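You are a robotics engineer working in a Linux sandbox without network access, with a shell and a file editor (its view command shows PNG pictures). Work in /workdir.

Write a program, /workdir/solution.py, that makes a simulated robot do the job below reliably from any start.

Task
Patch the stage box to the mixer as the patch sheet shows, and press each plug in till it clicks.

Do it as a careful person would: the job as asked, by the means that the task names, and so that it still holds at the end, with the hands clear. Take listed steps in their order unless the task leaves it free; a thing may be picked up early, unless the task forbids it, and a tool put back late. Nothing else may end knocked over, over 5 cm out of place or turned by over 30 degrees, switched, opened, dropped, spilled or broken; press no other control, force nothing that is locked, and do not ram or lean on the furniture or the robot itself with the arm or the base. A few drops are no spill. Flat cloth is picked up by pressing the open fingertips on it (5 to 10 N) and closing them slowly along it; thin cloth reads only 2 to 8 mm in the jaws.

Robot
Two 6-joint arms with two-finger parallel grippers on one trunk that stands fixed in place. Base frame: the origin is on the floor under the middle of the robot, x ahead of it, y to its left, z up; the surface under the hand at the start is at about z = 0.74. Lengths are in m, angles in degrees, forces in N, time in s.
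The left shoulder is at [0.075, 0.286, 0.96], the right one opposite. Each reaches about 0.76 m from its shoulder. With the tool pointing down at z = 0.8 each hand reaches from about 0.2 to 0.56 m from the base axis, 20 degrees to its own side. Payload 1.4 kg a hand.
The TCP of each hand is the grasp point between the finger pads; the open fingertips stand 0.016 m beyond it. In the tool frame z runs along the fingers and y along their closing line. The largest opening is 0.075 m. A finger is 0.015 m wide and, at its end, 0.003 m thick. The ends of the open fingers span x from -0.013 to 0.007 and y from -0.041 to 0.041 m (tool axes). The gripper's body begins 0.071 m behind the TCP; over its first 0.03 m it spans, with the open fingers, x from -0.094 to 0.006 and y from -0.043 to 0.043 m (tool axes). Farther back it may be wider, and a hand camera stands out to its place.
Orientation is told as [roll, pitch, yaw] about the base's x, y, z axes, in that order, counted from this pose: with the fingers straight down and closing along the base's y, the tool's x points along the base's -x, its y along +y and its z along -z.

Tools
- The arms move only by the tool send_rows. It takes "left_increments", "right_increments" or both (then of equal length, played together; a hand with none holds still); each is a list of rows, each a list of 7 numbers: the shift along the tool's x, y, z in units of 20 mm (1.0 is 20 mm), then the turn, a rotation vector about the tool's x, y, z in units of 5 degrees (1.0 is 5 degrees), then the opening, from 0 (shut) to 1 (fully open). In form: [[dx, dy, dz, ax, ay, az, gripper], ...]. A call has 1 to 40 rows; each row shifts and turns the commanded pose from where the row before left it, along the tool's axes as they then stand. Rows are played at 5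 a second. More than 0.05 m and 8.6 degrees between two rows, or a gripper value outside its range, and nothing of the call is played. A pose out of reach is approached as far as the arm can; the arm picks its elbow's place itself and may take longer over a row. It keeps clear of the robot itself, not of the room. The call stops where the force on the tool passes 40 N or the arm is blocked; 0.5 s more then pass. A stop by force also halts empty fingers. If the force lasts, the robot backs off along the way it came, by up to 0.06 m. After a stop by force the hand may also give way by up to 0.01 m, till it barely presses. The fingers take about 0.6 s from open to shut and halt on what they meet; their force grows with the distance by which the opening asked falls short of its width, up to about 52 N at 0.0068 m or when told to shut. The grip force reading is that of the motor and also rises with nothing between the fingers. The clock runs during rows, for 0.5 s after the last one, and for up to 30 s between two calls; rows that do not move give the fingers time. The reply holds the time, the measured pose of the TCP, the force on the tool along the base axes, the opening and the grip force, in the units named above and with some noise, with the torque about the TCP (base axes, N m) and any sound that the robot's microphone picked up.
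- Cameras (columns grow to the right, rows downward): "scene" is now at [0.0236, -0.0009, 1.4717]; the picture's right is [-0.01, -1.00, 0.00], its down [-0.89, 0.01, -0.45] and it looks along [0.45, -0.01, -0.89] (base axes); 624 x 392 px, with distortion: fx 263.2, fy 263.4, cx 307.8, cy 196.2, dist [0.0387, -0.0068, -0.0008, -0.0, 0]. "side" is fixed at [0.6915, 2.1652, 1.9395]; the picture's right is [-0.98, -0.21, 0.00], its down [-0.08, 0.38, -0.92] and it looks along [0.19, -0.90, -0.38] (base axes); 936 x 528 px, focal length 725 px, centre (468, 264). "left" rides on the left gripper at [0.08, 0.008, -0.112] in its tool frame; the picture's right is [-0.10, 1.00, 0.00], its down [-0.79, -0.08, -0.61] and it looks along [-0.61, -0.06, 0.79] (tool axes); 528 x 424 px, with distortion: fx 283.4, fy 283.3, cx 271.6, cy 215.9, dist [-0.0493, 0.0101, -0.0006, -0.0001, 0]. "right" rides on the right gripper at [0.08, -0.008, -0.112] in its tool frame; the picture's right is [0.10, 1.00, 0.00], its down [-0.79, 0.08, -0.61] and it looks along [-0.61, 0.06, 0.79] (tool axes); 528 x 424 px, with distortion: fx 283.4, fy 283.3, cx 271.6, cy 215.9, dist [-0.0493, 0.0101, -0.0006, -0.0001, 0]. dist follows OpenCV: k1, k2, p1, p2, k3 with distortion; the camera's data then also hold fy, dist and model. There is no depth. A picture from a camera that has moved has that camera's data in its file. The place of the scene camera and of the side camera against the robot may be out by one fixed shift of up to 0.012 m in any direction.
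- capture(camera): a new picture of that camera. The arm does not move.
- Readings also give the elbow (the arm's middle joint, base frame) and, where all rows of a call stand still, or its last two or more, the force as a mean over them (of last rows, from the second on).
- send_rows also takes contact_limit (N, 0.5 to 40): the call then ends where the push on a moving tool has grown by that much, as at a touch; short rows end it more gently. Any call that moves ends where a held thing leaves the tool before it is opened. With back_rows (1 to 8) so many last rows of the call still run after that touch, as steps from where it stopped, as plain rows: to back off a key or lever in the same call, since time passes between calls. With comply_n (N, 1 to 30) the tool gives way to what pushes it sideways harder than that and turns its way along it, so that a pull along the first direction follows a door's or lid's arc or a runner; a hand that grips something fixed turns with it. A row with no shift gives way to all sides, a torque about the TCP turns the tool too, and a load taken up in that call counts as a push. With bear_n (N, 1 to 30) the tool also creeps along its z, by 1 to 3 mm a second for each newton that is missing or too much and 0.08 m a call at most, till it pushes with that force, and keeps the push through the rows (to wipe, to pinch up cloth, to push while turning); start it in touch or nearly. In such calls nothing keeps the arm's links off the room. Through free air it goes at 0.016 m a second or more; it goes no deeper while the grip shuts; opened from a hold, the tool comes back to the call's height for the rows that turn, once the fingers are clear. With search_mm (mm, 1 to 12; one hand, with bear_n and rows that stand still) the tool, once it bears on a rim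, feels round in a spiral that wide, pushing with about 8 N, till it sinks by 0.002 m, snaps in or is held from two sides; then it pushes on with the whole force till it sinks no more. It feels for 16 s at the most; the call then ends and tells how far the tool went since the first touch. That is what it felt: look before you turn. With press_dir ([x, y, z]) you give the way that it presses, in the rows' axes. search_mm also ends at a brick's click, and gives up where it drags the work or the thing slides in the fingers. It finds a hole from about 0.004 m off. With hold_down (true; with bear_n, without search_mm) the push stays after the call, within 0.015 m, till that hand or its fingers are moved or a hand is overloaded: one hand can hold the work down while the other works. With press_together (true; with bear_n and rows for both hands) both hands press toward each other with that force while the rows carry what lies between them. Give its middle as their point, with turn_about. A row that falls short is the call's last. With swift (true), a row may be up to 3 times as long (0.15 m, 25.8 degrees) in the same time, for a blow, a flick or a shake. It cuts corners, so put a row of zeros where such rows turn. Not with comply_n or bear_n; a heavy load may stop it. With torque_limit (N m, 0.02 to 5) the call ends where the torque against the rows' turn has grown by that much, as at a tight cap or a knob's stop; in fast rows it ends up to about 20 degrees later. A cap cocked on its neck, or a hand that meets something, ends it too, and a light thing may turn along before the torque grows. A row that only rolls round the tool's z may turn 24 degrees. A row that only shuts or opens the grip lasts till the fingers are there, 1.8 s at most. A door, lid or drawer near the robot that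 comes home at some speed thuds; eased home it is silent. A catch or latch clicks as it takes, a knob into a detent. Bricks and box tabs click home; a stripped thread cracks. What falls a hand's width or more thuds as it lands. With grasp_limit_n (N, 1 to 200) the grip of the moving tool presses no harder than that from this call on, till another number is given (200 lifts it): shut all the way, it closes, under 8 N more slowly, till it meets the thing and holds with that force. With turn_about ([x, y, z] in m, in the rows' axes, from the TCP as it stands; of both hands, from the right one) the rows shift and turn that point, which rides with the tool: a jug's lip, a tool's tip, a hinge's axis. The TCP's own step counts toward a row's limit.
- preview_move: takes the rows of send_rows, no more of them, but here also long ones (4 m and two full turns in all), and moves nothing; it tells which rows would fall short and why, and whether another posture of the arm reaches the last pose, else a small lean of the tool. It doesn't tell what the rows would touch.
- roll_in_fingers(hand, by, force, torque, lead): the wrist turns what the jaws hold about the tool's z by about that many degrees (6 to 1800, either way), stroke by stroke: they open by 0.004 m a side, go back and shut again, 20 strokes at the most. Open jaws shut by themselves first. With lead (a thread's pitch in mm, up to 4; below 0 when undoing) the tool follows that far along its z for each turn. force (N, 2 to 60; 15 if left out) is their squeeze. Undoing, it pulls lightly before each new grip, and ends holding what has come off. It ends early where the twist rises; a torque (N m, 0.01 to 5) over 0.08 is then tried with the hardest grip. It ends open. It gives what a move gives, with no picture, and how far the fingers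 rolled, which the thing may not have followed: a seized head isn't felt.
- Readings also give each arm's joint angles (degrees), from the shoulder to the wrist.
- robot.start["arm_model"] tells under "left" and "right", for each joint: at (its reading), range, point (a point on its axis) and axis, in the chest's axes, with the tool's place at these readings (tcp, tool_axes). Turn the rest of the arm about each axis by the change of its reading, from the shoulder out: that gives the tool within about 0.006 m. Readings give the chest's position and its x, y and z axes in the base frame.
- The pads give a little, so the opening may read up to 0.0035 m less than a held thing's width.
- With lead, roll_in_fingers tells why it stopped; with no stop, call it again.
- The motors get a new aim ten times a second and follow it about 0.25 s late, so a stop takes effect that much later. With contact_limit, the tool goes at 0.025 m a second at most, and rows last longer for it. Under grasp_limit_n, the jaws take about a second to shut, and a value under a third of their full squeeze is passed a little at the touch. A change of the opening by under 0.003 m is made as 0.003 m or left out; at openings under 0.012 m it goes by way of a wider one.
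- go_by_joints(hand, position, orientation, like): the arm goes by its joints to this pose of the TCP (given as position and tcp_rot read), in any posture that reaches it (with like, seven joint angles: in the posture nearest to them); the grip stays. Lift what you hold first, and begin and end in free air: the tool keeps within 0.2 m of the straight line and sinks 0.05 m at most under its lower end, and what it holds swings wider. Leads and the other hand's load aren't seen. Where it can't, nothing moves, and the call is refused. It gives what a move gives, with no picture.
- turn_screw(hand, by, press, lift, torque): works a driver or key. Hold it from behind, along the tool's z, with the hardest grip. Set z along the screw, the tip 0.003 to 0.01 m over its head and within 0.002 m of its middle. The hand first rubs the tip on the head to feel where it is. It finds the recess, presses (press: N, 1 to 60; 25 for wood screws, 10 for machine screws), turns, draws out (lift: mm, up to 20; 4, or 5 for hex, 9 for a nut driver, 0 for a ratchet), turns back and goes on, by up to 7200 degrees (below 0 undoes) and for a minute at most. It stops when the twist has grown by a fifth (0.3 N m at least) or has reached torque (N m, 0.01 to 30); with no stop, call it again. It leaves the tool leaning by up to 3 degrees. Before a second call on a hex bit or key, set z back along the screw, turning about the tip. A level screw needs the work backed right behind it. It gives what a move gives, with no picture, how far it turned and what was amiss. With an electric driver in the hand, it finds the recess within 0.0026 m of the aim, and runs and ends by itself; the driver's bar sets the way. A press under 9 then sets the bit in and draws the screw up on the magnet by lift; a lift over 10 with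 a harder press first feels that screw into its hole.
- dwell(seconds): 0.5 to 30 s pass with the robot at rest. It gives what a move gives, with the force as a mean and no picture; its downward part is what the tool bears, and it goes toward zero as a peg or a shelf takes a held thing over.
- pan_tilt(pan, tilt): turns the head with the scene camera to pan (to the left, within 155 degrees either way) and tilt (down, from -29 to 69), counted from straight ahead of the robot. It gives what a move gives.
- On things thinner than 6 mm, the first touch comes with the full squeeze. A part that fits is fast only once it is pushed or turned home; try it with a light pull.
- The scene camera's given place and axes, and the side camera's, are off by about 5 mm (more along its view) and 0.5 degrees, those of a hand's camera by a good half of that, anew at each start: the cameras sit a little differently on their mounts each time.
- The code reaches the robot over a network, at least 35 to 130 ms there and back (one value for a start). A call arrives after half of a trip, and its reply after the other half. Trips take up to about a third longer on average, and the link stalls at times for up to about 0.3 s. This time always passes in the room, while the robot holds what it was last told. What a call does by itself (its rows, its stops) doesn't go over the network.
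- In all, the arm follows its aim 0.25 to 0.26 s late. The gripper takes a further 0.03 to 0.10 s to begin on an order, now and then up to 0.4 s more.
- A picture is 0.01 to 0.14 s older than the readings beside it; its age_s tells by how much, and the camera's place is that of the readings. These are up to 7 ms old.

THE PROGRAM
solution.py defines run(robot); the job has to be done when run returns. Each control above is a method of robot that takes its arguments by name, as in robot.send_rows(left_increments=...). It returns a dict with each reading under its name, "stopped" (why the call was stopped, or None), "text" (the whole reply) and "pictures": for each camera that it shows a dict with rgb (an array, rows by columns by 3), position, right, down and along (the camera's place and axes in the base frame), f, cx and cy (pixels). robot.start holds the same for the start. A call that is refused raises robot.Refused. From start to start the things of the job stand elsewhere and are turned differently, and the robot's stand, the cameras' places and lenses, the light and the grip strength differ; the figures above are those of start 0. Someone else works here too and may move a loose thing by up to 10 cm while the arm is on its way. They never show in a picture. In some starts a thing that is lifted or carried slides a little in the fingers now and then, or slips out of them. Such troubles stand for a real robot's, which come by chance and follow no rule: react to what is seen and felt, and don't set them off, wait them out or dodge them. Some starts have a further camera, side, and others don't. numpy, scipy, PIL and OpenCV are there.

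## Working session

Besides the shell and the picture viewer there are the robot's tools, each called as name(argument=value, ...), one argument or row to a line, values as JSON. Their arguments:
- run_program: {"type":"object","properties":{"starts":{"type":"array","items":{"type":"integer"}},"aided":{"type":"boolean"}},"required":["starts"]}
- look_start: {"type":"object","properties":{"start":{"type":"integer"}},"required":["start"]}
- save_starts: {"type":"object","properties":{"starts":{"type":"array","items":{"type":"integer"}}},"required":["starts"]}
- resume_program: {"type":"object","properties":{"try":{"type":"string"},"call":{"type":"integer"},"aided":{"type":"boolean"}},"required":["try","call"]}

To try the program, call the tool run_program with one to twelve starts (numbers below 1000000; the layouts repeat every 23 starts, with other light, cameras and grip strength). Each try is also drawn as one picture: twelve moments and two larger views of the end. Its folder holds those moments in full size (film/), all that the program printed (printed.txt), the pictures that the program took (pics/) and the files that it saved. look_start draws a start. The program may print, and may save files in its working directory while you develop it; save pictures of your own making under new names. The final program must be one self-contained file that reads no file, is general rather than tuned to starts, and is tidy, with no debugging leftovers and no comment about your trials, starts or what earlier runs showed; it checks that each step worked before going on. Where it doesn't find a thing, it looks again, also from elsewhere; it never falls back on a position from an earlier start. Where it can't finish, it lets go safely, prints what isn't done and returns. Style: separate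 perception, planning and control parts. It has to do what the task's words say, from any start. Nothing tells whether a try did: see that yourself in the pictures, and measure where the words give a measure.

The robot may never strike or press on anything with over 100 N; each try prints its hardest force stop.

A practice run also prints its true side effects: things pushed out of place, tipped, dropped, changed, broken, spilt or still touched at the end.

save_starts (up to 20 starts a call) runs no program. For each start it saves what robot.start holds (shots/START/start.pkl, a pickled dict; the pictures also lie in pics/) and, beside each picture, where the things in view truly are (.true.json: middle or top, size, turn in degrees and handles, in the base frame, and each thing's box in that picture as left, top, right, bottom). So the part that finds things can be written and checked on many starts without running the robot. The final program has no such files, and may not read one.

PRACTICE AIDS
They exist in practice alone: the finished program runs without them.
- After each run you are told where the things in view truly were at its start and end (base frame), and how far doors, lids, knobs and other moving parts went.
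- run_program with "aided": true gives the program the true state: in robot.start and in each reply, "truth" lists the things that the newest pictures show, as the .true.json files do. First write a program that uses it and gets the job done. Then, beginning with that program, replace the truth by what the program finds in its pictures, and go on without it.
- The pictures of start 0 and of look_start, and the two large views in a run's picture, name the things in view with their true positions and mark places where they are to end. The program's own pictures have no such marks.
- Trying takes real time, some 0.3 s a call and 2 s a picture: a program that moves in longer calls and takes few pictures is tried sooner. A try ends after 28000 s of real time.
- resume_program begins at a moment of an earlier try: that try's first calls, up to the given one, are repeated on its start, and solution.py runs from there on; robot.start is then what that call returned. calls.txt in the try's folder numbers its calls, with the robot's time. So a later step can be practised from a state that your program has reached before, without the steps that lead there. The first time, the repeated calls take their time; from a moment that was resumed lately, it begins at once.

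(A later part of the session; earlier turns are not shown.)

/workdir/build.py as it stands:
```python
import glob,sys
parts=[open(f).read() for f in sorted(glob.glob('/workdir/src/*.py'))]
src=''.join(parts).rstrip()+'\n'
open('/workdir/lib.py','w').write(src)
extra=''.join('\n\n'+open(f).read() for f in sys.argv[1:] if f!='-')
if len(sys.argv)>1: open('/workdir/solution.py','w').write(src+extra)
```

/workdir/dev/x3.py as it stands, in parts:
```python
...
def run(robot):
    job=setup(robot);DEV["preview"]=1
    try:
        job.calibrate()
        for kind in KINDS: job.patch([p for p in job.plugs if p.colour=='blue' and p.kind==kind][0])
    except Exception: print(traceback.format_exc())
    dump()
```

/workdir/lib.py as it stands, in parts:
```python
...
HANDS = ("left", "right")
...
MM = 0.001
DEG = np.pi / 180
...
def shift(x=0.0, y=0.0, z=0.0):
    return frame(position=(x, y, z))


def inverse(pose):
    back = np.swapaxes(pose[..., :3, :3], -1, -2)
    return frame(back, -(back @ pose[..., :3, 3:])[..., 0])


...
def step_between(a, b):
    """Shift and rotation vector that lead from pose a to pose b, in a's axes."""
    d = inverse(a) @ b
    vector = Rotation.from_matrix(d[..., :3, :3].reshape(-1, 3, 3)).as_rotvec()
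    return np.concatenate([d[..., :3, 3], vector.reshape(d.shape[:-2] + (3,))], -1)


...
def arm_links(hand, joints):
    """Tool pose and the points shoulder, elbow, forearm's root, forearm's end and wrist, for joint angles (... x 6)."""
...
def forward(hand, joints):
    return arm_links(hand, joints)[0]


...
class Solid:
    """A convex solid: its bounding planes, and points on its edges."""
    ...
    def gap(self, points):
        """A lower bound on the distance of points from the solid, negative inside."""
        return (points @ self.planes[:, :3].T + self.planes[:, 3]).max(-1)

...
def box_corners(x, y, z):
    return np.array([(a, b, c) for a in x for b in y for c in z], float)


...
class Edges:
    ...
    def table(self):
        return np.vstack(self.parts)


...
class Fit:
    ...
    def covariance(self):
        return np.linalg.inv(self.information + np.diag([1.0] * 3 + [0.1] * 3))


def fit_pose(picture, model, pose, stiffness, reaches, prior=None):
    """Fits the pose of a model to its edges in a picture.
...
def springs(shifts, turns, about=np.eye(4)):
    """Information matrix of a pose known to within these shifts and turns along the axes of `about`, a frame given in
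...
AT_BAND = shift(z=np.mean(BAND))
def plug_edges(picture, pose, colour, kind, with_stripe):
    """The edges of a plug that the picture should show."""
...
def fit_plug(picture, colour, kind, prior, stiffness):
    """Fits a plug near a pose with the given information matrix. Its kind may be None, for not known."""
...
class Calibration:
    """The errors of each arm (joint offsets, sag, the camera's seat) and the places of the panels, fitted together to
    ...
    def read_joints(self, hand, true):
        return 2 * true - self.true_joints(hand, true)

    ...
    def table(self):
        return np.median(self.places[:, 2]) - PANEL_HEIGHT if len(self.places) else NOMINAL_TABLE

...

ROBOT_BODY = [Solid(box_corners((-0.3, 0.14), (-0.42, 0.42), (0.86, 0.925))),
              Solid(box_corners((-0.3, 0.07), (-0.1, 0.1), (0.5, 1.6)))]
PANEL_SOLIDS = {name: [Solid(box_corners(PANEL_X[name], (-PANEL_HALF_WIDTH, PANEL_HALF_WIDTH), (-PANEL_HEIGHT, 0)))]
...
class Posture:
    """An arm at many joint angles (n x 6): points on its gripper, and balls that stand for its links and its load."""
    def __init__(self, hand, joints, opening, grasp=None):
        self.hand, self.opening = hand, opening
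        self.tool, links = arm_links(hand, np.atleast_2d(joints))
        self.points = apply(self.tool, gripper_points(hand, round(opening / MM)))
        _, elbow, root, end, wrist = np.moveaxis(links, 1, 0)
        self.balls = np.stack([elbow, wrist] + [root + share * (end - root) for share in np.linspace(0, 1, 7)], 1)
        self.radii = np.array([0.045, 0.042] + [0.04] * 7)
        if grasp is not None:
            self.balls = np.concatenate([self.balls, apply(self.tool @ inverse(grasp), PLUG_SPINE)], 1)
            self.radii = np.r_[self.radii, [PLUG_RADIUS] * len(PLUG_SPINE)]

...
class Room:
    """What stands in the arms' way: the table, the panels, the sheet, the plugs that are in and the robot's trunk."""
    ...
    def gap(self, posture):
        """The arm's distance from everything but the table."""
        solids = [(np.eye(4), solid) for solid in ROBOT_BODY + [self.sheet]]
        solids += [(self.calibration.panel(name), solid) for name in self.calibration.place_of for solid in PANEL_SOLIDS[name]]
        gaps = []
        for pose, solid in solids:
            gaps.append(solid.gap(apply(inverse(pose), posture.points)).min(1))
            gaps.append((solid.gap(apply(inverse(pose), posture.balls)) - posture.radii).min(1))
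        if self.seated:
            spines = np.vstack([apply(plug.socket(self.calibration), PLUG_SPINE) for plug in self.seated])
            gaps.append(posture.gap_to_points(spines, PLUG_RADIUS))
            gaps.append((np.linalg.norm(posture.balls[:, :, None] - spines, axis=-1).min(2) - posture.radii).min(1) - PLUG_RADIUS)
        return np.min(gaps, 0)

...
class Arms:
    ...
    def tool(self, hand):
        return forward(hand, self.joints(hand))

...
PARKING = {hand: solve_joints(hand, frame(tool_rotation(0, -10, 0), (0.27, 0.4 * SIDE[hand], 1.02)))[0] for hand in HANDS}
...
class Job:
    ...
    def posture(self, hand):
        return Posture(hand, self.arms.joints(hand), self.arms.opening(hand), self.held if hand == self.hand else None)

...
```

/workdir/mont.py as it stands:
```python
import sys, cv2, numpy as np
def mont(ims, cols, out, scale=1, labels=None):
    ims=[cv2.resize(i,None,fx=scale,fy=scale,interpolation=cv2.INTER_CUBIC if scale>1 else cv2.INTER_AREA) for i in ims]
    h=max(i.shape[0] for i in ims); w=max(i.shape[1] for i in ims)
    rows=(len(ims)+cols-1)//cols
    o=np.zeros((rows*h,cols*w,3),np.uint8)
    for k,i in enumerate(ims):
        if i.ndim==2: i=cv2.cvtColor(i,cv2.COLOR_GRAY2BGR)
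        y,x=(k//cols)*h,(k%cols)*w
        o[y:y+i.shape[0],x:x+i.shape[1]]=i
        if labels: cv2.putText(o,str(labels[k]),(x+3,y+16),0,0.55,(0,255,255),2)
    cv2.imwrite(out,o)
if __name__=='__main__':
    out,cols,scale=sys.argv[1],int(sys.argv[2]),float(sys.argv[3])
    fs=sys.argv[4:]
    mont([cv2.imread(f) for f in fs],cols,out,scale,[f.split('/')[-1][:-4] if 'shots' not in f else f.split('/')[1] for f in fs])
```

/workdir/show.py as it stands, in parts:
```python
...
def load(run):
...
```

```bash
cd /workdir && python3 - <<'E'
import re
s=open('src/60_space.py').read()
s=s.replace('''ROBOT_BODY = [Solid(box_corners((-0.3, 0.14), (-0.42, 0.42), (0.86, 0.925))),
              Solid(box_corners((-0.3, 0.07), (-0.1, 0.1), (0.5, 1.6)))]''','''ROBOT_BODY = [Solid(box_corners((-0.3, 0.166), (-0.5, 0.5), (0.78, 0.862))),
              Solid(box_corners((-0.3, 0.12), (-0.42, 0.42), (0.86, 1.02))),
              Solid(box_corners((-0.3, 0.07), (-0.1, 0.1), (0.5, 1.6)))]''')
s=s.replace('''        self.hand, self.opening = hand, opening
        self.tool, links = arm_links(hand, np.atleast_2d(joints))''','''        self.hand, self.joints, self.opening = hand, np.atleast_2d(joints), opening
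        self.tool, links = arm_links(hand, self.joints)''')
s=s.replace('''        """The arm's distance from everything but the table."""
        solids = [(np.eye(4), solid) for solid in ROBOT_BODY + [self.sheet]]
''','''        """The arm's distance from everything but the table. The robot keeps off its own body by its joints as read."""
        as_read = forward(posture.hand, self.calibration.read_joints(posture.hand, posture.joints))
        solids = [(posture.tool @ inverse(as_read), solid) for solid in ROBOT_BODY] + [(np.eye(4), self.sheet)]
''')
open('src/60_space.py','w').write(s)
E
sed -i 's/;DEV\["preview"\]=1//' dev/x3.py; python3 build.py dev/hooks.py dev/x3.py; cat t20.py; python3 -c "
from lib import *
print(PARKING)
r=Room(Calibration())
for h in HANDS: print(r.gap(Posture(h,PARKING[h],0.075)))"
```

```text
import lib,sys,time
from t18 import *
def test(leans,starts):
    lib.FRONT_GRASPS=np.array([grasp_pose(FRONT, lean * DEG, bearing * DEG) for lean in leans for bearing in range(0, 360, 30)])
    GraspPlanner.known_gaps.clear();out=[]
    for s in starts:
        TT,cal,room=scene(s)
        for col in SH:
            for ki,k in enumerate(KINDS):
                c=np.array(TT[f'{col} {k} plug']['centre']);o=np.array(TT[f'{col} {KINDS[1-ki]} plug']['centre']);d=(c-o)*np.sign(c[1]-o[1])
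                T=lying_poses(c,np.arctan2(-d[0],d[1]))@shift(z=.009)
                so=socket_pose(cal.panel(PANEL_OF[k]),SH[col][ki]);leash=o+[.03,0,0] if ki==0 else apply(socket_pose(cal.panel('stage box'),SH[col][0]),TAIL*Z)
                P=GraspPlanner(room,so,leash,ki==1);ops=P.picks(T,np.zeros((0,3)))
                out.append('%.1f %s'%(ops[0][0],desc(ops[0][2])) if ops else 'none')
    print(leans,' | '.join(out))
for leans in ((115,135,-120,-140),(-100,-120,-140),(90,100,-100,-120,-140)):
    test(leans,(0,7))
{'left': array([-0.41904076, -0.13158499,  1.7734185 ,  1.34005968,  1.50008267,
       -0.41337992]), 'right': array([-0.41904076, -0.13158499,  1.7734185 ,  1.34005968,  1.50008267,
       -0.41337992])}
[0.08380212]
[0.08372254]
```

run_program(
  starts=[0],
  aided=true,
)

```text
start 0: the program ran to its end; ended at 212 s after 164 calls; force stops 0; side effects: none; picture: runs/016_start0/film.png
truly, at the start (base frame, m): red lead middle [0.552, -0.407, 0.744]; red female plug middle [0.408, -0.423, 0.75], turned 101.0 degrees; red male plug middle [0.421, -0.471, 0.75], turned -52.0 degrees; blue lead middle [0.509, 0.07, 0.744]; blue female plug middle [0.367, 0.098, 0.75], turned -86.0 degrees; blue male plug middle [0.365, 0.048, 0.75], turned 72.0 degrees; yellow lead middle [0.391, 0.282, 0.745]; yellow female plug middle [0.259, 0.342, 0.75], turned -106.0 degrees; yellow male plug middle [0.246, 0.293, 0.75], turned -107.0 degrees; green lead middle [0.391, -0.358, 0.744]; green female plug middle [0.254, -0.309, 0.75], turned -94.0 degrees; green male plug middle [0.244, -0.358, 0.75], turned -83.0 degrees; orange lead middle [0.431, 0.263, 0.748]; orange female plug middle [0.288, 0.232, 0.75], turned 8.0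 degrees; orange male plug middle [0.311, 0.185, 0.75], turned -71.0 degrees; six channel mixer middle [0.329, -0.131, 0.77], turned -87.0 degrees
truly, at the end (base frame, m): red lead middle [0.552, -0.407, 0.744]; red female plug middle [0.408, -0.423, 0.75], turned 101.0 degrees; red male plug middle [0.421, -0.471, 0.75], turned -52.0 degrees; blue lead middle [0.544, -0.003, 0.793]; blue female plug middle [0.51, -0.058, 0.817], turned 4.0 degrees; blue male plug middle [0.364, 0.028, 0.75], turned 89.0 degrees; yellow lead middle [0.391, 0.282, 0.745]; yellow female plug middle [0.259, 0.342, 0.75], turned -106.0 degrees; yellow male plug middle [0.246, 0.293, 0.75], turned -107.0 degrees; green lead middle [0.391, -0.358, 0.744]; green female plug middle [0.254, -0.309, 0.75], turned -94.0 degrees; green male plug middle [0.244, -0.358, 0.75], turned -83.0 degrees; orange lead middle [0.431, 0.263, 0.748]; orange female plug middle [0.288, 0.232, 0.75], turned 8.0 degrees; orange male plug middle [0.311, 0.185, 0.75], turned -71.0 degrees; six channel mixer middle [0.329, -0.131, 0.77], turned -87.0 degrees
[0.1 0.4 0.1] pic38 rigid [-8.4 -0.4 -4.4] seen [-9.4 -0.1 -4.4] [0.5 0.9 0.4] F [-3.7 -1.9 12.8] dq [-0.1 -4.8 -2.4 -7.   0.9  0.2]
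PUSH 15 [ -4.3  -1.  -11.8] tilt [0.  0.6 0.2] pic39 rigid [-10.4  -0.7  -6.6] seen [-10.8  -0.3  -6.2] [ 0.2  2.7 -0.4] F [-0.1  0.8 16.1] dq [-0.  -5.7 -3.  -8.8  1.3  0.2]
#145 right {} t190 F [ 0.   0.2 15.4] w 0.0183   ['heard: snap']
PUSH 18 [ -5.7  -0.  -17.3] tilt [0.  0.9 0.4] pic40 rigid [-10.5  -0.3 -11. ] seen [-11.8  -0.1 -10.5] [0.3 2.5 0.1] F [ 0.   0.2 15.4] dq [  0.1  -6.2  -3.4 -11.3   1.4   0.3]
#147 right {} t192 F [ 0.2  0.5 19.5] w 0.0183   []
PUSH 21 [ -7.4  -1.5 -19.7] tilt [-0.3  1.4  0.4] pic41 rigid [ -5.8  -0.7 -14.5] seen [ -6.7  -0.4 -14.4] [ 1.  -1.5  1.2] F [ 0.2  0.5 19.5] dq [  0.1  -7.   -4.2 -12.7   1.8   0.3]
#149 right {} t193 F [-0.6  0.7 21.2] w 0.0183   []
PUSH 24 [ -8.8  -1.3 -21.1] tilt [-0.6  1.9  0.4] pic42 rigid [ -6.4  -2.  -21.3] seen [ -7.5  -1.8 -20.8] [-1.7  4.9 -1.2] F [-0.6  0.7 21.2] dq [  0.2  -7.7  -5.5 -13.8   2.1   0.4]
#151 right {} t194 F [ 1.2  1.6 23.8] w 0.0183   []
PUSH 27 [ -9.6  -1.5 -23. ] tilt [-0.7  2.2  0.5] pic43 rigid [-12.3  -1.9 -19.1] seen [-13.2  -1.7 -18.8] [-1.   1.6  2.2] F [ 1.2  1.6 23.8] dq [  0.2  -8.4  -6.3 -15.4   2.4   0.4]
#153 right {} t196 F [ 1.3  1.6 23.5] w 0.0183   []
PUSH 30 [-11.3  -2.7 -27.4] tilt [-0.9  2.6  0.5] pic44 rigid [-14.   -2.6 -26.7] seen [-15.3  -2.4 -26.1] [-2.   6.1 -1.2] F [ 1.3  1.6 23.5] dq [  0.1  -9.1  -6.7 -17.5   2.7   0.5]
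RELAX [ -0.4   0.7 -12.2] tilt [-0.3 -0.   0.1] pic45 rigid [  0.7  -0.2 -10.8] seen [ -0.6  -0.2 -10.5] [-0.4  1.6  0.3] F [-3.5 -1.   4. ]
OPEN [ -0.    0.3 -11.3] tilt [-0.3 -0.1  0.1] pic46 rigid [  0.7  -0.2 -10.8] seen [-1.3 -0.3 -9.9] [-0.5  1.6  0.8]
> pick blue male plug call160 t203 cpu32
 > locate blue male plug call160 t203 cpu32
  scan pic48 bm[354  23 750]e11
 picks none
Traceback (most recent call last):
  File "solution.py", line 1778, in run
    for kind in KINDS: job.patch([p for p in job.plugs if p.colour=='blue' and p.kind==kind][0])
                       ~~~~~~~~~^^^^^^^^^^^^^^^^^^^^^^^^^^^^^^^^^^^^^^^^^^^^^^^^^^^^^^^^^^^^^^^^
  File "solution.py", line 1651, in patch
    self.pick(plug)
    ~~~~~~~~~^^^^^^
  File "solution.py", line 1689, in g
    try: r=f(self,*a,**k)
           ~^^^^^^^^^^^^^
  File "solution.py", line 1584, in pick
    raise Trouble(f"no hand can take the {plug} where it lies")
<run_path>.Trouble: no hand can take the blue male plug where it lies
```

```bash
cd /workdir && cat runs/016_start0/printed.txt | cut -c1-260 | head -90; grep -n "" runs/016_start0/calls.txt | sed -n '140,150p' | cut -c1-300
```

```text
> pick blue female plug call22 t51 cpu13
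 > locate blue female plug call22 t51 cpu13
  scan pic11 bf[353  93 751]e15 of[276 229 752]e12 om[300 182 750]e11
  scan pic12 bf[354  92 751]e15 bm[352  42 752]e15
 picks ['1.4 left N7 b114 f1 o38', '1.8 right N7 b114 f1 o38']
 pic13 left fit blue female share 0.96 n87 sc3.6 fr0.32 st1 [-1.8 -1.6  1.  -0.4 -0.1  1.3] 
 settle [ 1.4  0.1  1.6 -0.1  0.3  0.1]
 pic14 left fit blue female share 0.93 n79 sc3.2 fr0.32 st1 [-0.1  1.5 -0.1 -0.1  0.3 -0.4] 
 settle [-1.4 -0.1  2.4  0.3 -0.1 -0. ]
 pic15 left fit blue female share 0.98 n55 sc1.9 fr0.27 st1 [-0.1 -0.2 -0.9  0.1  0.  -0.1] BAD
 study_grasp left N10 b114 f-0 w18.3
> hand_over blue female plug call36 t82 cpu26
 next_hand_over R34 b32 f0 at [367. 125. 906.] gap 5
 pic16 left fit blue female share 0.90 n55 sc0.6 fr0.19 st1 [ 0.9 -0.3  0.3 -0.3 -0.6 -0.2] BAD
 study_grasp left N10 b114 f-0 w18.4
 pic17 right fit blue female share 0.90 n72 sc3.6 fr0.19 st1 [ 2.7  0.7  2.4  0.6 -1.  -0.2] 
 settle [-1.2 -0.2  0.9  0.1  0.2  0.1]
 pic18 right fit blue female share 0.93 n75 sc3.7 fr0.19 st1 [-0.7  0.4  0.1  0.  -0.4  0.4] 
 settle [ 1.2  1.  -1.  -0.1  0.1 -0.1]
 pic19 right fit blue female share 0.94 n71 sc3.8 fr0.25 st1 [-0.  -0.3 -0.3  0.  -0.3 -1.4] 
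 study_grasp right R35 b32 f1 w18.3
pic20 right fit blue female share 0.79 n60 sc3.2 fr0.39 st1 [ 0.5  0.1 -0.8 -0.   0.7  0.2] 
study_grasp right R35 b32 f1 w18.3
pic20 stage box share 0.97 n155 [ 1.1 -1.6  0.2 -0.   0.1 -0.2]
sight_socket tip [-4.8  0.6 18.6] tilt [-0.3  0.9  0.2]
settle [ 0.9 -0.6  1.3  0.1  0.2 -0. ]
pic21 right fit blue female share 0.80 n61 sc3.2 fr0.30 st1 [ 0.1  0.1 -0.6 -0.   1.4  0.2] 
study_grasp right R36 b34 f1 w18.3
pic21 stage box share 0.96 n153 [ 1.  -1.1  0.6  0.   0.1 -0.2]
sight_socket tip [-0.  -1.   5.5] tilt [-0.1  1.5  0.2]
settle [-0.8 -0.5 -0.7  0.   0.   0.1]
pic22 right fit blue female share 0.82 n62 sc3.3 fr0.28 st1 [ 0.1 -0.1  0.  -0.1  0.  -0.2] 
study_grasp right R36 b34 f1 w18.3
pic22 stage box share 0.97 n154 [ 0.8 -0.6  0.7  0.1  0.1 -0.1]
sight_socket tip [ 0.9 -1.1  4.8] tilt [-0.1  0.  -0.5]
settle [-0.7  0.2 -1.2  0.  -0.1  0.2]
OFFSET 4 0 at0 [ 3.7 -1.1  0.8] tilt [ 0.  -0.  -0.1] | down [ 4.8  1.4 -0.5] tilt [ 0.2 -0.4  0.1] pic23 rigid [5.3 0.7 0.3] seen [5.2 0.8 0.3] [ 0.2 -0.5  0.3] F [-0.4 -0.7  1. ]
settle [ 0.6 -0.6  0.5 -0.   0.1  0.1]
OFFSET 2.5 0 at0 [3.2 1.5 3.4] tilt [ 0.2 -0.2  0.1] | down [ 4.5  0.3 -0.6] tilt [ 0.1 -0.4 -0. ] pic24 rigid [4.4 1.2 0.3] seen [4.3 1.3 0.4] [ 0.2 -0.3  0.1] F [-0.7  0.2  2.2]
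settle [-0.   0.2  0.6 -0.   0.1 -0.2]
OFFSET 1 0 at0 [ 1.4 -0.  -0.1] tilt [ 0.1 -0.2 -0.1] | down [ 1.7 -0.1 -1.7] tilt [ 0.2 -0.4 -0.1] pic25 rigid [ 2.1 -0.2 -1.2] seen [-0.4 -0.1 -1.2] [ 0.3  2.8 -0. ] F [-0.2 -0.7  2.5]
settle [ 0.4 -0.6  0.3 -0.   0.2 -0.2]
OFFSET -1 0 at0 [-0.8 -0.1  2. ] tilt [-0.1 -0.1  0.2] | down [ 0.1  0.6 -0.9] tilt [-0.  -0.3  0.1] pic26 rigid [ 0.6 -0.2 -0.2] seen [-0.9 -0.1 -0.2] [0.1 2.1 0.5] F [-0.8  1.2  0.6]
settle [ 0.5 -0.1  1.   0.1 -0.  -0. ]
OFFSET -2.5 0 at0 [-1.5  1.4  0.8] tilt [ 0.3 -0.4  0. ] | down [-0.3 -0.7 -1.3] tilt [ 0.1 -0.5 -0.2] pic27 rigid [-0.1 -0.1 -0.4] seen [-0.5 -0.1 -0.7] [0.  0.8 0.1] F [-1.2  0.4  0.9]
settle [0.5 0.3 1.  0.1 0.2 0.2]
OFFSET -4 0 at0 [-2.9  0.8  2.9] tilt [-0.  -0.  -0.1] | down [-2.2  0.1 -1.8] tilt [ 0.1 -0.4  0.1] pic28 rigid [-1.8 -0.2 -1. ] seen [ 0.1 -0.1 -0.8] [ 0.4 -3.3  0.3] F [-0.8 -0.5  1. ]
settle [-0.1 -0.6 -0.8 -0.  -0.2  0.2]
OFFSET 0 3 at0 [1.3 4.2 3.5] tilt [ 0.2 -0.4  0.2] | down [ 0.8  2.8 -0.8] tilt [ 0.1 -0.3 -0. ] pic29 rigid [1.3 2.7 0.2] seen [3.2 2.8 0.2] [ 0.2 -2.8  0.2] F [-2.2 -2.6  1. ]
settle [ 1.  -0.9 -0.6  0.2  0.3 -0. ]
OFFSET 0 1.5 at0 [-0.   2.1  0.1] tilt [ 0.1 -0.   0. ] | down [ 1.4  1.7 -1.2] tilt [ 0.2 -0.2  0.1] pic30 rigid [1.2 2.7 0.1] seen [2.7 2.8 0.4] [ 0.4 -2.8  0.1] F [-8.2 -5.2  2.5]
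settle [ 0.4  0.4  0.5  0.2  0.1 -0. ]
OFFSET 0 -1.5 at0 [-0.7 -1.3 -0.4] tilt [ 0.1 -0.  -0. ] | down [-0.2 -1.  -1.4] tilt [ 0.2 -0.1  0. ] pic31 rigid [-0.2 -0.3 -0.3] seen [-0.8 -0.2 -0.6] [0.3 1.7 0. ] F [-1.6 -1.2  1.5]
settle [-0.1 -0.3  0.7  0.1  0.2 -0.1]
OFFSET 0 -3 at0 [-0.5 -3.3 -0.8] tilt [ 0.   0.1 -0. ] | down [ 0.  -0.8 -1.9] tilt [ 0.4 -0.2  0.3] pic32 rigid [ 0.3 -0.5 -1. ] seen [-0.5 -0.1 -0.9] [0.9 0.7 0.4] F [-0.5  0.8  2.8]
settle [ 0.2 -0.1  0.3  0.  -0.1 -0.1]
OFFSET 0 0 at0 [ 0.4 -0.6 -0.1] tilt [ 0.2  0.1 -0.2] | down [-0.4  0.2 -1.5] tilt [0.1 0.1 0.1] pic33 rigid [ 0.4 -0.5 -0.6] seen [-1.  -0.2 -0.6] [0.6 2.2 0.4] F [-1.7 -1.   1.8]
PUSH 0 [ 0.6 -1.3 -1.2] tilt [ 0.2  0.1 -0.1] pic34 rigid [ 0.4 -0.5 -0.6] seen [-0.7 -0.2 -0.8] [0.5 2.3 0.1] F [0.7 1.3 2.9] dq [-0.3 -0.3 -0.3  0.6 -0.2 -0.1]
PUSH 3 [-1.2  0.4 -3.6] tilt [0.1 0.2 0.3] pic35 rigid [ 0.4 -0.5 -1.7] seen [-0.1 -0.1 -1.3] [ 0.7 -0.3  0.5] F [-7.  -4.   2.9] dq [ 0.  -1.2 -0.6 -1.7  0.1 -0.1]
PUSH 6 [-1.1 -1.1 -5.4] tilt [0.2 0.2 0. ] pic36 rigid [ 0.4 -0.4 -2.8] seen [-0.1 -0.1 -2.4] [ 0.7 -0.6  0.1] F [1.6 1.4 5.9] dq [-0.2 -2.5 -1.2 -3.5  0.3  0.1]
PUSH 9 [-1.9 -1.2 -7.9] tilt [0.3 0.3 0.1] pic37 rigid [ 0.4 -0.4 -4.2] seen [-0.7 -0.1 -4.3] [0.6 1.6 0.3] F [-4.8 -3.5  9.3] dq [-0.2 -3.6 -1.7 -5.4  0.5  0.1]
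PUSH 12 [-3.2 -1.1 -9.7] tilt [0.1 0.4 0.1] pic38 rigid [-8.4 -0.4 -4.4] seen [-9.4 -0.1 -4.4] [0.5 0.9 0.4] F [-3.7 -1.9 12.8] dq [-0.1 -4.8 -2.4 -7.   0.9  0.2]
PUSH 15 [ -4.3  -1.  -11.8] tilt [0.  0.6 0.2] pic39 rigid [-10.4  -0.7  -6.6] seen [-10.8  -0.3  -6.2] [ 0.2  2.7 -0.4] F [-0.1  0.8 16.1] dq [-0.  -5.7 -3.  -8.8  1.3  0.2]
#145 right {} t190 F [ 0.   0.2 15.4] w 0.0183   ['heard: snap']
PUSH 18 [ -5.7  -0.  -17.3] tilt [0.  0.9 0.4] pic40 rigid [-10.5  -0.3 -11. ] seen [-11.8  -0.1 -10.5] [0.3 2.5 0.1] F [ 0.   0.2 15.4] dq [  0.1  -6.2  -3.4 -11.3   1.4   0.3]
#147 right {} t192 F [ 0.2  0.5 19.5] w 0.0183   []
PUSH 21 [ -7.4  -1.5 -19.7] tilt [-0.3  1.4  0.4] pic41 rigid [ -5.8  -0.7 -14.5] seen [ -6.7  -0.4 -14.4] [ 1.  -1.5  1.2] F [ 0.2  0.5 19.5] dq [  0.1  -7.   -4.2 -12.7   1.8   0.3]
#149 right {} t193 F [-0.6  0.7 21.2] w 0.0183   []
PUSH 24 [ -8.8  -1.3 -21.1] tilt [-0.6  1.9  0.4] pic42 rigid [ -6.4  -2.  -21.3] seen [ -7.5  -1.8 -20.8] [-1.7  4.9 -1.2] F [-0.6  0.7 21.2] dq [  0.2  -7.7  -5.5 -13.8   2.1   0.4]
#151 right {} t194 F [ 1.2  1.6 23.8] w 0.0183   []
PUSH 27 [ -9.6  -1.5 -23. ] tilt [-0.7  2.2  0.5] pic43 rigid [-12.3  -1.9 -19.1] seen [-13.2  -1.7 -18.8] [-1.   1.6  2.2] F [ 1.2  1.6 23.8] dq [  0.2  -8.4  -6.3 -15.4   2.4   0.4]
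#153 right {} t196 F [ 1.3  1.6 23.5] w 0.0183   []
PUSH 30 [-11.3  -2.7 -27.4] tilt [-0.9  2.6  0.5] pic44 rigid [-14.   -2.6 -26.7] seen [-15.3  -2.4 -26.1] [-2.   6.1 -1.2] F [ 1.3  1.6 23.5] dq [  0.1  -9.1  -6.7 -17.5   2.7   0.5]
RELAX [ -0.4   0.7 -12.2] tilt [-0.3 -0.   0.1] pic45 rigid [  0.7  -0.2 -10.8] seen [ -0.6  -0.2 -10.5] [-0.4  1.6  0.3] F [-3.5 -1.   4. ]
OPEN [ -0.    0.3 -11.3] tilt [-0.3 -0.1  0.1] pic46 rigid [  0.7  -0.2 -10.8] seen [-1.3 -0.3 -9.9] [-0.5  1.6  0.8]
> pick blue male plug call160 t203 cpu32
 > locate blue male plug call160 t203 cpu32
  scan pic48 bm[354  23 750]e11
 picks none
Traceback (most recent call last):
  File "solution.py", line 1778, in run
    for kind in KINDS: job.patch([p for p in job.plugs if p.colour=='blue' and p.kind==kind][0])
                       ~~~~~~~~~^^^^^^^^^^^^^^^^^^^^^^^^^^^^^^^^^^^^^^^^^^^^^^^^^^^^^^^^^^^^^^^^
  File "solution.py", line 1651, in patch
    self.pick(plug)
    ~~~~~~~~~^^^^^^
  File "solution.py", line 1689, in g
    try: r=f(self,*a,**k)
           ~^^^^^^^^^^^^^
  File "solution.py", line 1584, in pick
140:140 186.5 s capture
141:141 187.8 s send_rows
142:142 187.8 s capture
143:143 189.1 s send_rows
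144:144 189.2 s capture
145:145 190.5 s send_rows
146:146 190.5 s capture
147:147 191.8 s send_rows
148:148 191.8 s capture
149:149 193.1 s send_rows
150:150 193.2 s capture
```

```bash
cd /workdir && python3 show.py 16 15 22 28 46 47 48 -s 1.2 -c 3
```

```text
(no output)
```

View /workdir/v/a.png

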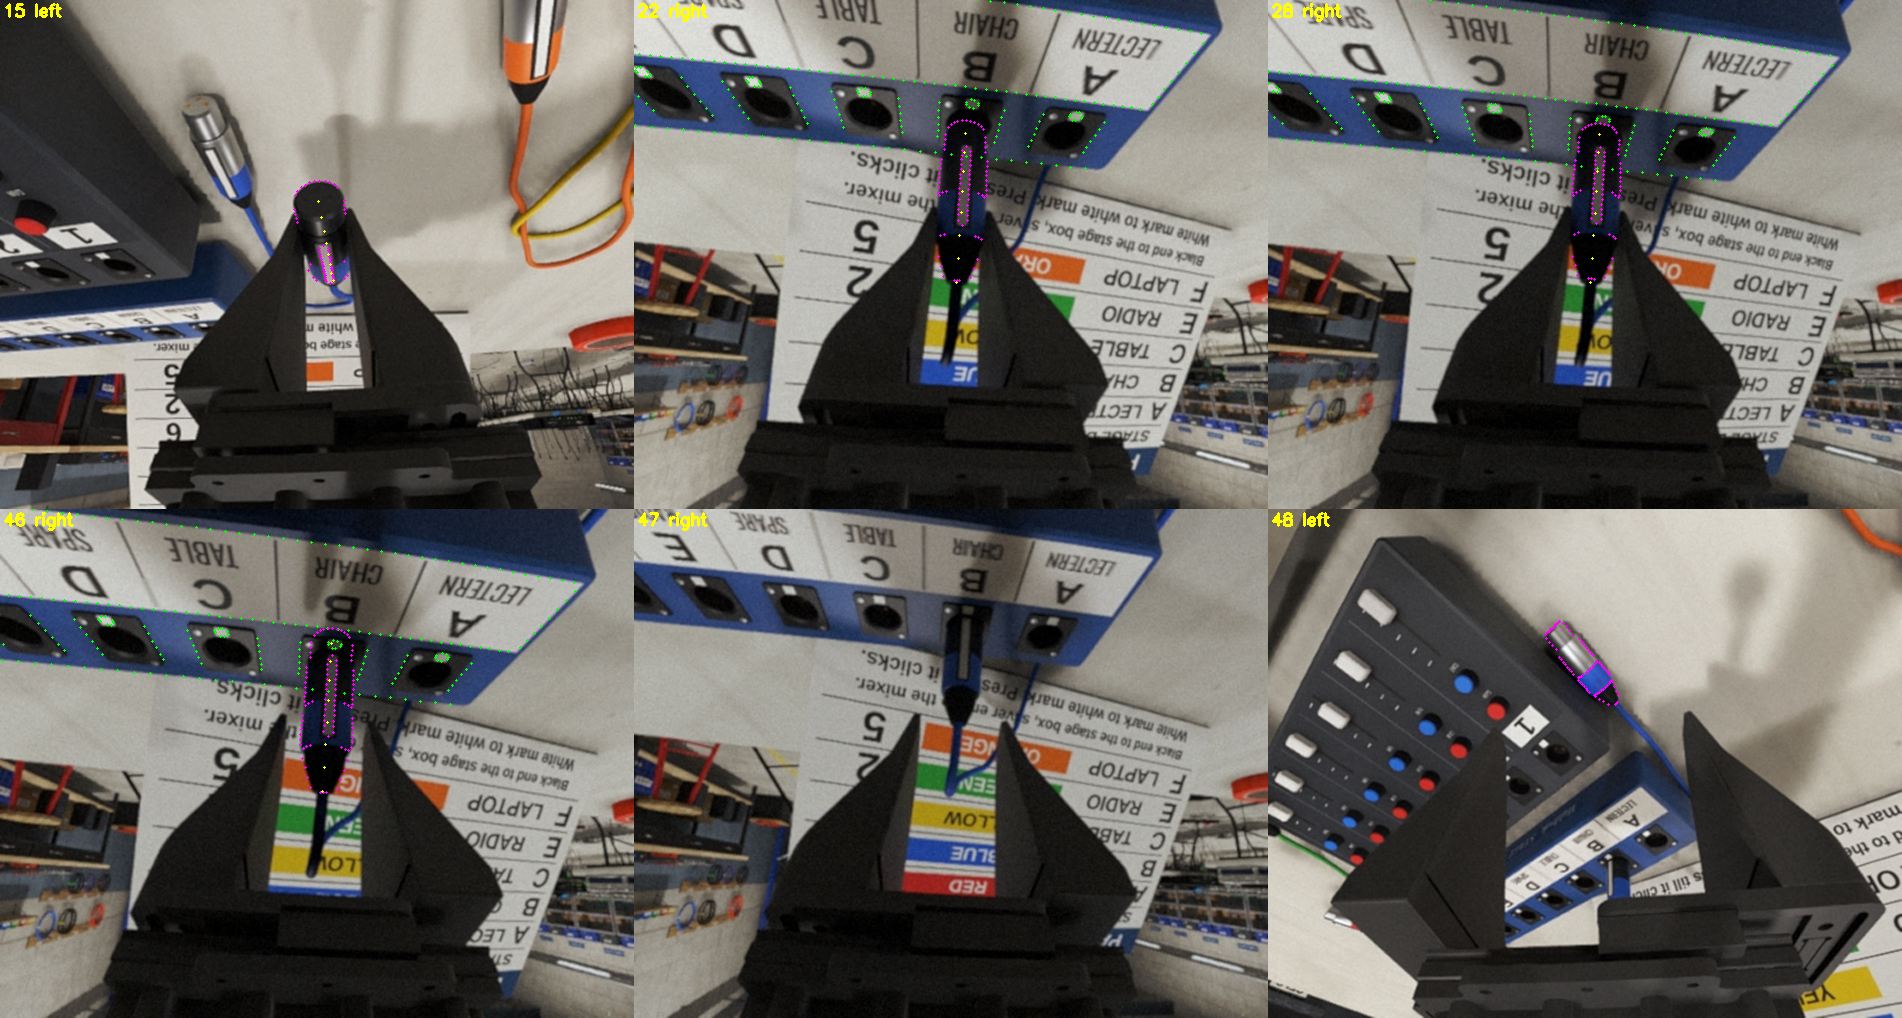

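```bash
cd /workdir && cat > t26.py <<'E'
from show import *
import time
np.set_printoptions(precision=1,suppress=True,linewidth=200)
SC=np.r_[[1000]*3,[1/DEG]*3]
L,pic,d=load(16)
F={f[1]:f for f in L['fits'] if f[0]=='plug' and f[3]=='blue' and f[4]=='female'}
held=inverse(F[22][5])@pic(22).tool
for n in list(range(19,38))+[45,46]:
    p=pic(n);prior=p.tool@inverse(held)
    t=time.time()
    w=fit_plug(p,'blue','female',prior,springs(3*MM,6*DEG,AT_BAND));t=time.time()-t
    o=[]
    for s in (0.3,0.15):
        f=fit_pose(p,lambda q:plug_edges(p,q,'blue','female',True),prior@shift(x=.001),springs(2*MM,(s*DEG,s*DEG,3*DEG),AT_BAND),(4,3,2,2),prior)
        o+=[step_between(prior@shift(z=-.011),f.pose@shift(z=-.011))*SC,'m%.0f'%f.merit]
    print(n,'t%.2f'%t,step_between(prior@shift(z=-.011),w.pose@shift(z=-.011))*SC,'m%.0f'%w.merit,'sd',np.sqrt(np.diag(w.covariance()))*SC,*o)
E
python3 t26.py
```

```text
19 t0.12 [-0.2 -0.   1.2  0.1 -1.9 -0.2] m61 sd [0.4 0.1 0.4 0.1 0.4 0.4] [ 0.2 -0.   0.4 -0.1 -0.3 -0. ] m56 [ 0.3 -0.   0.3 -0.1 -0.1  0. ] m58
20 t0.10 [ 0.2  0.   0.4  0.1 -1.2 -0.1] m51 sd [0.5 0.1 0.4 0.1 0.6 0.4] [ 0.2  0.  -0.1  0.  -0.1 -0.1] m52 [ 0.1  0.  -0.1  0.  -0.  -0.1] m52
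21 t0.10 [-0.   0.1 -0.1  0.1  0.1  0.2] m52 sd [0.5 0.1 0.4 0.1 0.7 0.4] [ 0.   0.1 -0.1  0.1  0.   0.2] m52 [ 0.   0.1 -0.1  0.1  0.   0.2] m52
22 t0.10 [ 0.1  0.  -0.   0.  -0.  -0. ] m54 sd [0.5 0.1 0.4 0.1 0.7 0.4] [ 0. -0. -0. -0. -0. -0.] m54 [-0. -0.  0. -0.  0. -0.] m54
23 t0.10 [-0.2  0.1 -0.   0.1  0.   0.4] m49 sd [0.5 0.1 0.4 0.1 0.7 0.4] [-0.2  0.1 -0.   0.1  0.   0.4] m47 [-0.1  0.1 -0.   0.  -0.   0.4] m48
24 t0.10 [-0.1  0.1  0.1  0.1 -0.   0.1] m49 sd [0.5 0.1 0.4 0.1 0.7 0.4] [-0.1  0.1  0.1  0.1  0.   0.1] m46 [-0.1  0.   0.1  0.   0.   0.1] m49
25 t0.10 [-2.5  0.1  0.   0.1  3.4  0.1] m54 sd [0.4 0.1 0.3 0.1 0.6 0.4] [-2.5  0.   1.2  0.1  0.4  0.3] m42 [-2.2 -0.   1.3  0.1  0.1  0.3] m47
26 t0.10 [-1.5  0.  -0.2 -0.1  2.9  0.4] m51 sd [0.5 0.1 0.4 0.2 0.7 0.4] [-0.6  0.1  0.3  0.1  0.   0.3] m51 [-0.7  0.1  0.4  0.1  0.   0.4] m51
27 t0.10 [-0.4 -0.  -0.4 -0.2  1.5  0.2] m48 sd [0.5 0.1 0.4 0.1 0.6 0.4] [-0.1  0.  -0.  -0.   0.1  0.2] m49 [-0.1  0.  -0.  -0.   0.   0.2] m49
28 t0.10 [ 1.  -0.   0.1 -0.1 -0.7 -0. ] m48 sd [0.5 0.1 0.4 0.2 0.7 0.4] [ 1.5  0.  -0.6 -0.1 -0.2 -0. ] m48 [ 1.5  0.  -0.6 -0.  -0.  -0. ] m48
29 t0.10 [ 1.8  0.2  0.1  0.2 -2.5  0.3] m51 sd [0.5 0.1 0.5 0.1 0.7 0.4] [ 1.4  0.1 -0.5  0.  -0.1  0.3] m46 [ 1.4  0.1 -0.6  0.  -0.   0.2] m46
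30 t0.10 [ 1.4  0.1  0.3  0.2 -2.5  0.1] m48 sd [0.5 0.1 0.5 0.1 0.6 0.4] [ 1.2  0.1 -0.4 -0.  -0.1  0.2] m45 [ 1.2  0.1 -0.5 -0.  -0.   0.2] m45
31 t0.10 [-0.6  0.1 -0.4  0.   2.  -0.1] m50 sd [0.5 0.1 0.4 0.2 0.6 0.4] [-0.   0.1 -0.1  0.2  0.  -0.3] m46 [ 0.   0.1 -0.1  0.1  0.  -0.3] m46
32 t0.11 [-0.8  0.4  0.1  0.4  1.2  0.2] m57 sd [0.5 0.1 0.4 0.1 0.6 0.4] [-0.5  0.3  0.2  0.4  0.1  0.2] m48 [-0.6  0.2  0.3  0.2  0.   0.2] m50
33 t0.10 [-1.4  0.3 -0.1  0.3  2.5  0.4] m51 sd [0.5 0.1 0.4 0.1 0.6 0.4] [-0.5  0.3  0.1  0.4  0.1  0.1] m45 [-0.5  0.2  0.1  0.2  0.   0.2] m43
34 t0.10 [-1.1  0.3 -0.3  0.3  2.3  0.1] m50 sd [0.5 0.1 0.4 0.2 0.6 0.4] [-0.6  0.3  0.3  0.4  0.1  0.1] m45 [-0.7  0.2  0.4  0.2  0.1 -0. ] m50
35 t0.10 [-0.6  0.4  0.4  0.5 -0.3  0.3] m48 sd [0.5 0.1 0.4 0.1 0.5 0.4] [-0.4  0.3  0.2  0.3 -0.   0.3] m47 [-0.4  0.2  0.2  0.2  0.   0.4] m49
36 t0.10 [-0.6  0.3  0.5  0.5 -0.4 -0. ] m46 sd [0.5 0.1 0.4 0.1 0.6 0.4] [-0.4  0.3  0.2  0.3 -0.  -0.1] m48 [-0.4  0.2  0.2  0.2 -0.  -0.1] m47
37 t0.10 [-1.1  0.3 -0.1  0.3  2.1  0.5] m48 sd [0.5 0.1 0.4 0.2 0.7 0.4] [-0.6  0.3  0.3  0.3  0.1  0.4] m47 [-0.8  0.2  0.5  0.2  0.   0.5] m44
45 t0.10 [-1.4 -0.   0.4 -0.1  1.7  0.4] m52 sd [0.5 0.1 0.4 0.1 0.6 0.4] [-0.8  0.   0.5 -0.   0.   0.4] m46 [-0.8  0.   0.5 -0.   0.   0.4] m47
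46 t0.11 [-2.  -0.1  1.  -0.3  1.7  0.8] m63 sd [0.4 0.1 0.3 0.1 0.5 0.3] [-1.4 -0.   1.1 -0.1  0.   0.7] m54 [-1.4 -0.   1.1 -0.   0.   0.7] m60
```

```bash
cd /workdir && cat > t26.py <<'E'
from show import *
import time,lib
np.set_printoptions(precision=1,suppress=True,linewidth=200)
SC=np.r_[[1000]*3,[1/DEG]*3]
L,pic,d=load(16)
F={f[1]:f for f in L['fits'] if f[0]=='plug' and f[3]=='blue' and f[4]=='female'}
held=inverse(F[22][5])@pic(22).tool
pe=plug_edges
def cut(zmin):
    def g(*a):
        e=pe(*a);return e[e[:,2]>zmin]
    return g
for n in list(range(19,38))+[45,46]:
    p=pic(n);prior=p.tool@inverse(held);o=[]
    for z in (-1,-0.0105,0):
        lib.plug_edges=cut(z)
        f=fit_plug(p,'blue','female',prior,springs(3*MM,6*DEG,AT_BAND))
        o+=[step_between(prior@shift(z=-.011),f.pose@shift(z=-.011))*SC,'m%.0f'%f.merit]
    print(n,*o)
print(np.sqrt(np.diag(f.covariance()))*SC)
E
python3 t26.py; python3 show.py 16 20 22 25 29 -z -s 4 -c 2
```

```text
19 [-0.2 -0.   1.2  0.1 -1.9 -0.2] m61 [-1.  -0.1  0.6 -0.1  0.2 -0. ] m61 [-1.1 -0.1  0.6 -0.1  0.2 -0.1] m58
20 [ 0.2  0.   0.4  0.1 -1.2 -0.1] m51 [-0.   0.   0.2  0.1 -0.7 -0. ] m52 [ 0.2  0.   0.2  0.1 -0.7  0. ] m49
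21 [-0.   0.1 -0.1  0.1  0.1  0.2] m52 [ 0.1  0.1 -0.2  0.1  0.   0.2] m56 [ 0.   0.1 -0.2  0.1  0.2  0.3] m53
22 [ 0.1  0.  -0.   0.  -0.  -0. ] m54 [ 0.  0. -0.  0.  0. -0.] m58 [ 0.1  0.1 -0.1  0.   0.2  0.3] m55
23 [-0.2  0.1 -0.   0.1  0.   0.4] m49 [-0.2  0.1 -0.   0.1  0.   0.4] m51 [ 0.   0.1 -0.1  0.1  0.1  0.5] m49
24 [-0.1  0.1  0.1  0.1 -0.   0.1] m49 [-0.1  0.1  0.1  0.1  0.   0.1] m52 [-0.   0.1 -0.   0.1  0.2  0.1] m50
25 [-2.5  0.1  0.   0.1  3.4  0.1] m54 [-2.1  0.1  0.1  0.2  2.5  0.1] m52 [-2.   0.1  0.   0.2  2.6  0.2] m55
26 [-1.5  0.  -0.2 -0.1  2.9  0.4] m51 [-0.5  0.1  0.3  0.2 -0.   0.3] m55 [-0.4  0.2  0.2  0.2 -0.1  0.3] m55
27 [-0.4 -0.  -0.4 -0.2  1.5  0.2] m48 [ 0.2  0.1  0.   0.  -0.5  0.2] m53 [ 0.3  0.1 -0.1  0.1 -0.5  0.3] m56
28 [ 1.  -0.   0.1 -0.1 -0.7 -0. ] m48 [ 1.8  0.1  0.3  0.2 -3.2  0.3] m48 [ 2.   0.1  0.2  0.2 -3.2  0.2] m49
29 [ 1.8  0.2  0.1  0.2 -2.5  0.3] m51 [ 1.8  0.2  0.1  0.2 -2.6  0.3] m55 [ 2.   0.2  0.   0.2 -2.6  0.3] m55
30 [ 1.4  0.1  0.3  0.2 -2.5  0.1] m48 [ 1.5  0.2  0.3  0.2 -2.5  0.2] m52 [ 1.6  0.1  0.2  0.2 -2.5  0.1] m52
31 [-0.6  0.1 -0.4  0.   2.  -0.1] m50 [ 0.1  0.2  0.1  0.3 -0.6 -0.2] m51 [ 0.2  0.2  0.   0.3 -0.6 -0.2] m51
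32 [-0.8  0.4  0.1  0.4  1.2  0.2] m57 [-0.4  0.4  0.3  0.5 -0.3  0.2] m48 [-0.3  0.4  0.2  0.6 -0.2  0.3] m49
33 [-1.4  0.3 -0.1  0.3  2.5  0.4] m51 [-0.4  0.4  0.3  0.6 -0.5  0.3] m49 [-0.3  0.5  0.2  0.6 -0.4  0.3] m49
34 [-1.1  0.3 -0.3  0.3  2.3  0.1] m50 [-0.4  0.4  0.1  0.5  0.3  0.2] m50 [-0.4  0.4  0.1  0.5  0.4  0.2] m50
35 [-0.6  0.4  0.4  0.5 -0.3  0.3] m48 [-0.6  0.4  0.3  0.5 -0.   0.4] m47 [-0.5  0.4  0.3  0.5 -0.   0.4] m48
36 [-0.6  0.3  0.5  0.5 -0.4 -0. ] m46 [-0.7  0.3  0.4  0.4 -0.1 -0.1] m50 [-0.6  0.3  0.3  0.5 -0.1 -0. ] m53
37 [-1.1  0.3 -0.1  0.3  2.1  0.5] m48 [-0.4  0.4  0.3  0.5 -0.2  0.4] m49 [-0.4  0.4  0.3  0.5 -0.2  0.5] m52
45 [-1.4 -0.   0.4 -0.1  1.7  0.4] m52 [-0.6  0.   0.7  0.  -0.6  0.4] m48 [-0.5  0.1  0.7  0.1 -0.7  0.5] m50
46 [-2.  -0.1  1.  -0.3  1.7  0.8] m63 [-1.1 -0.   1.3  0.  -0.8  0.5] m63 [-1.1  0.   1.3  0.  -0.8  0.6] m62
[0.4 0.1 0.3 0.2 0.6 0.3]
```

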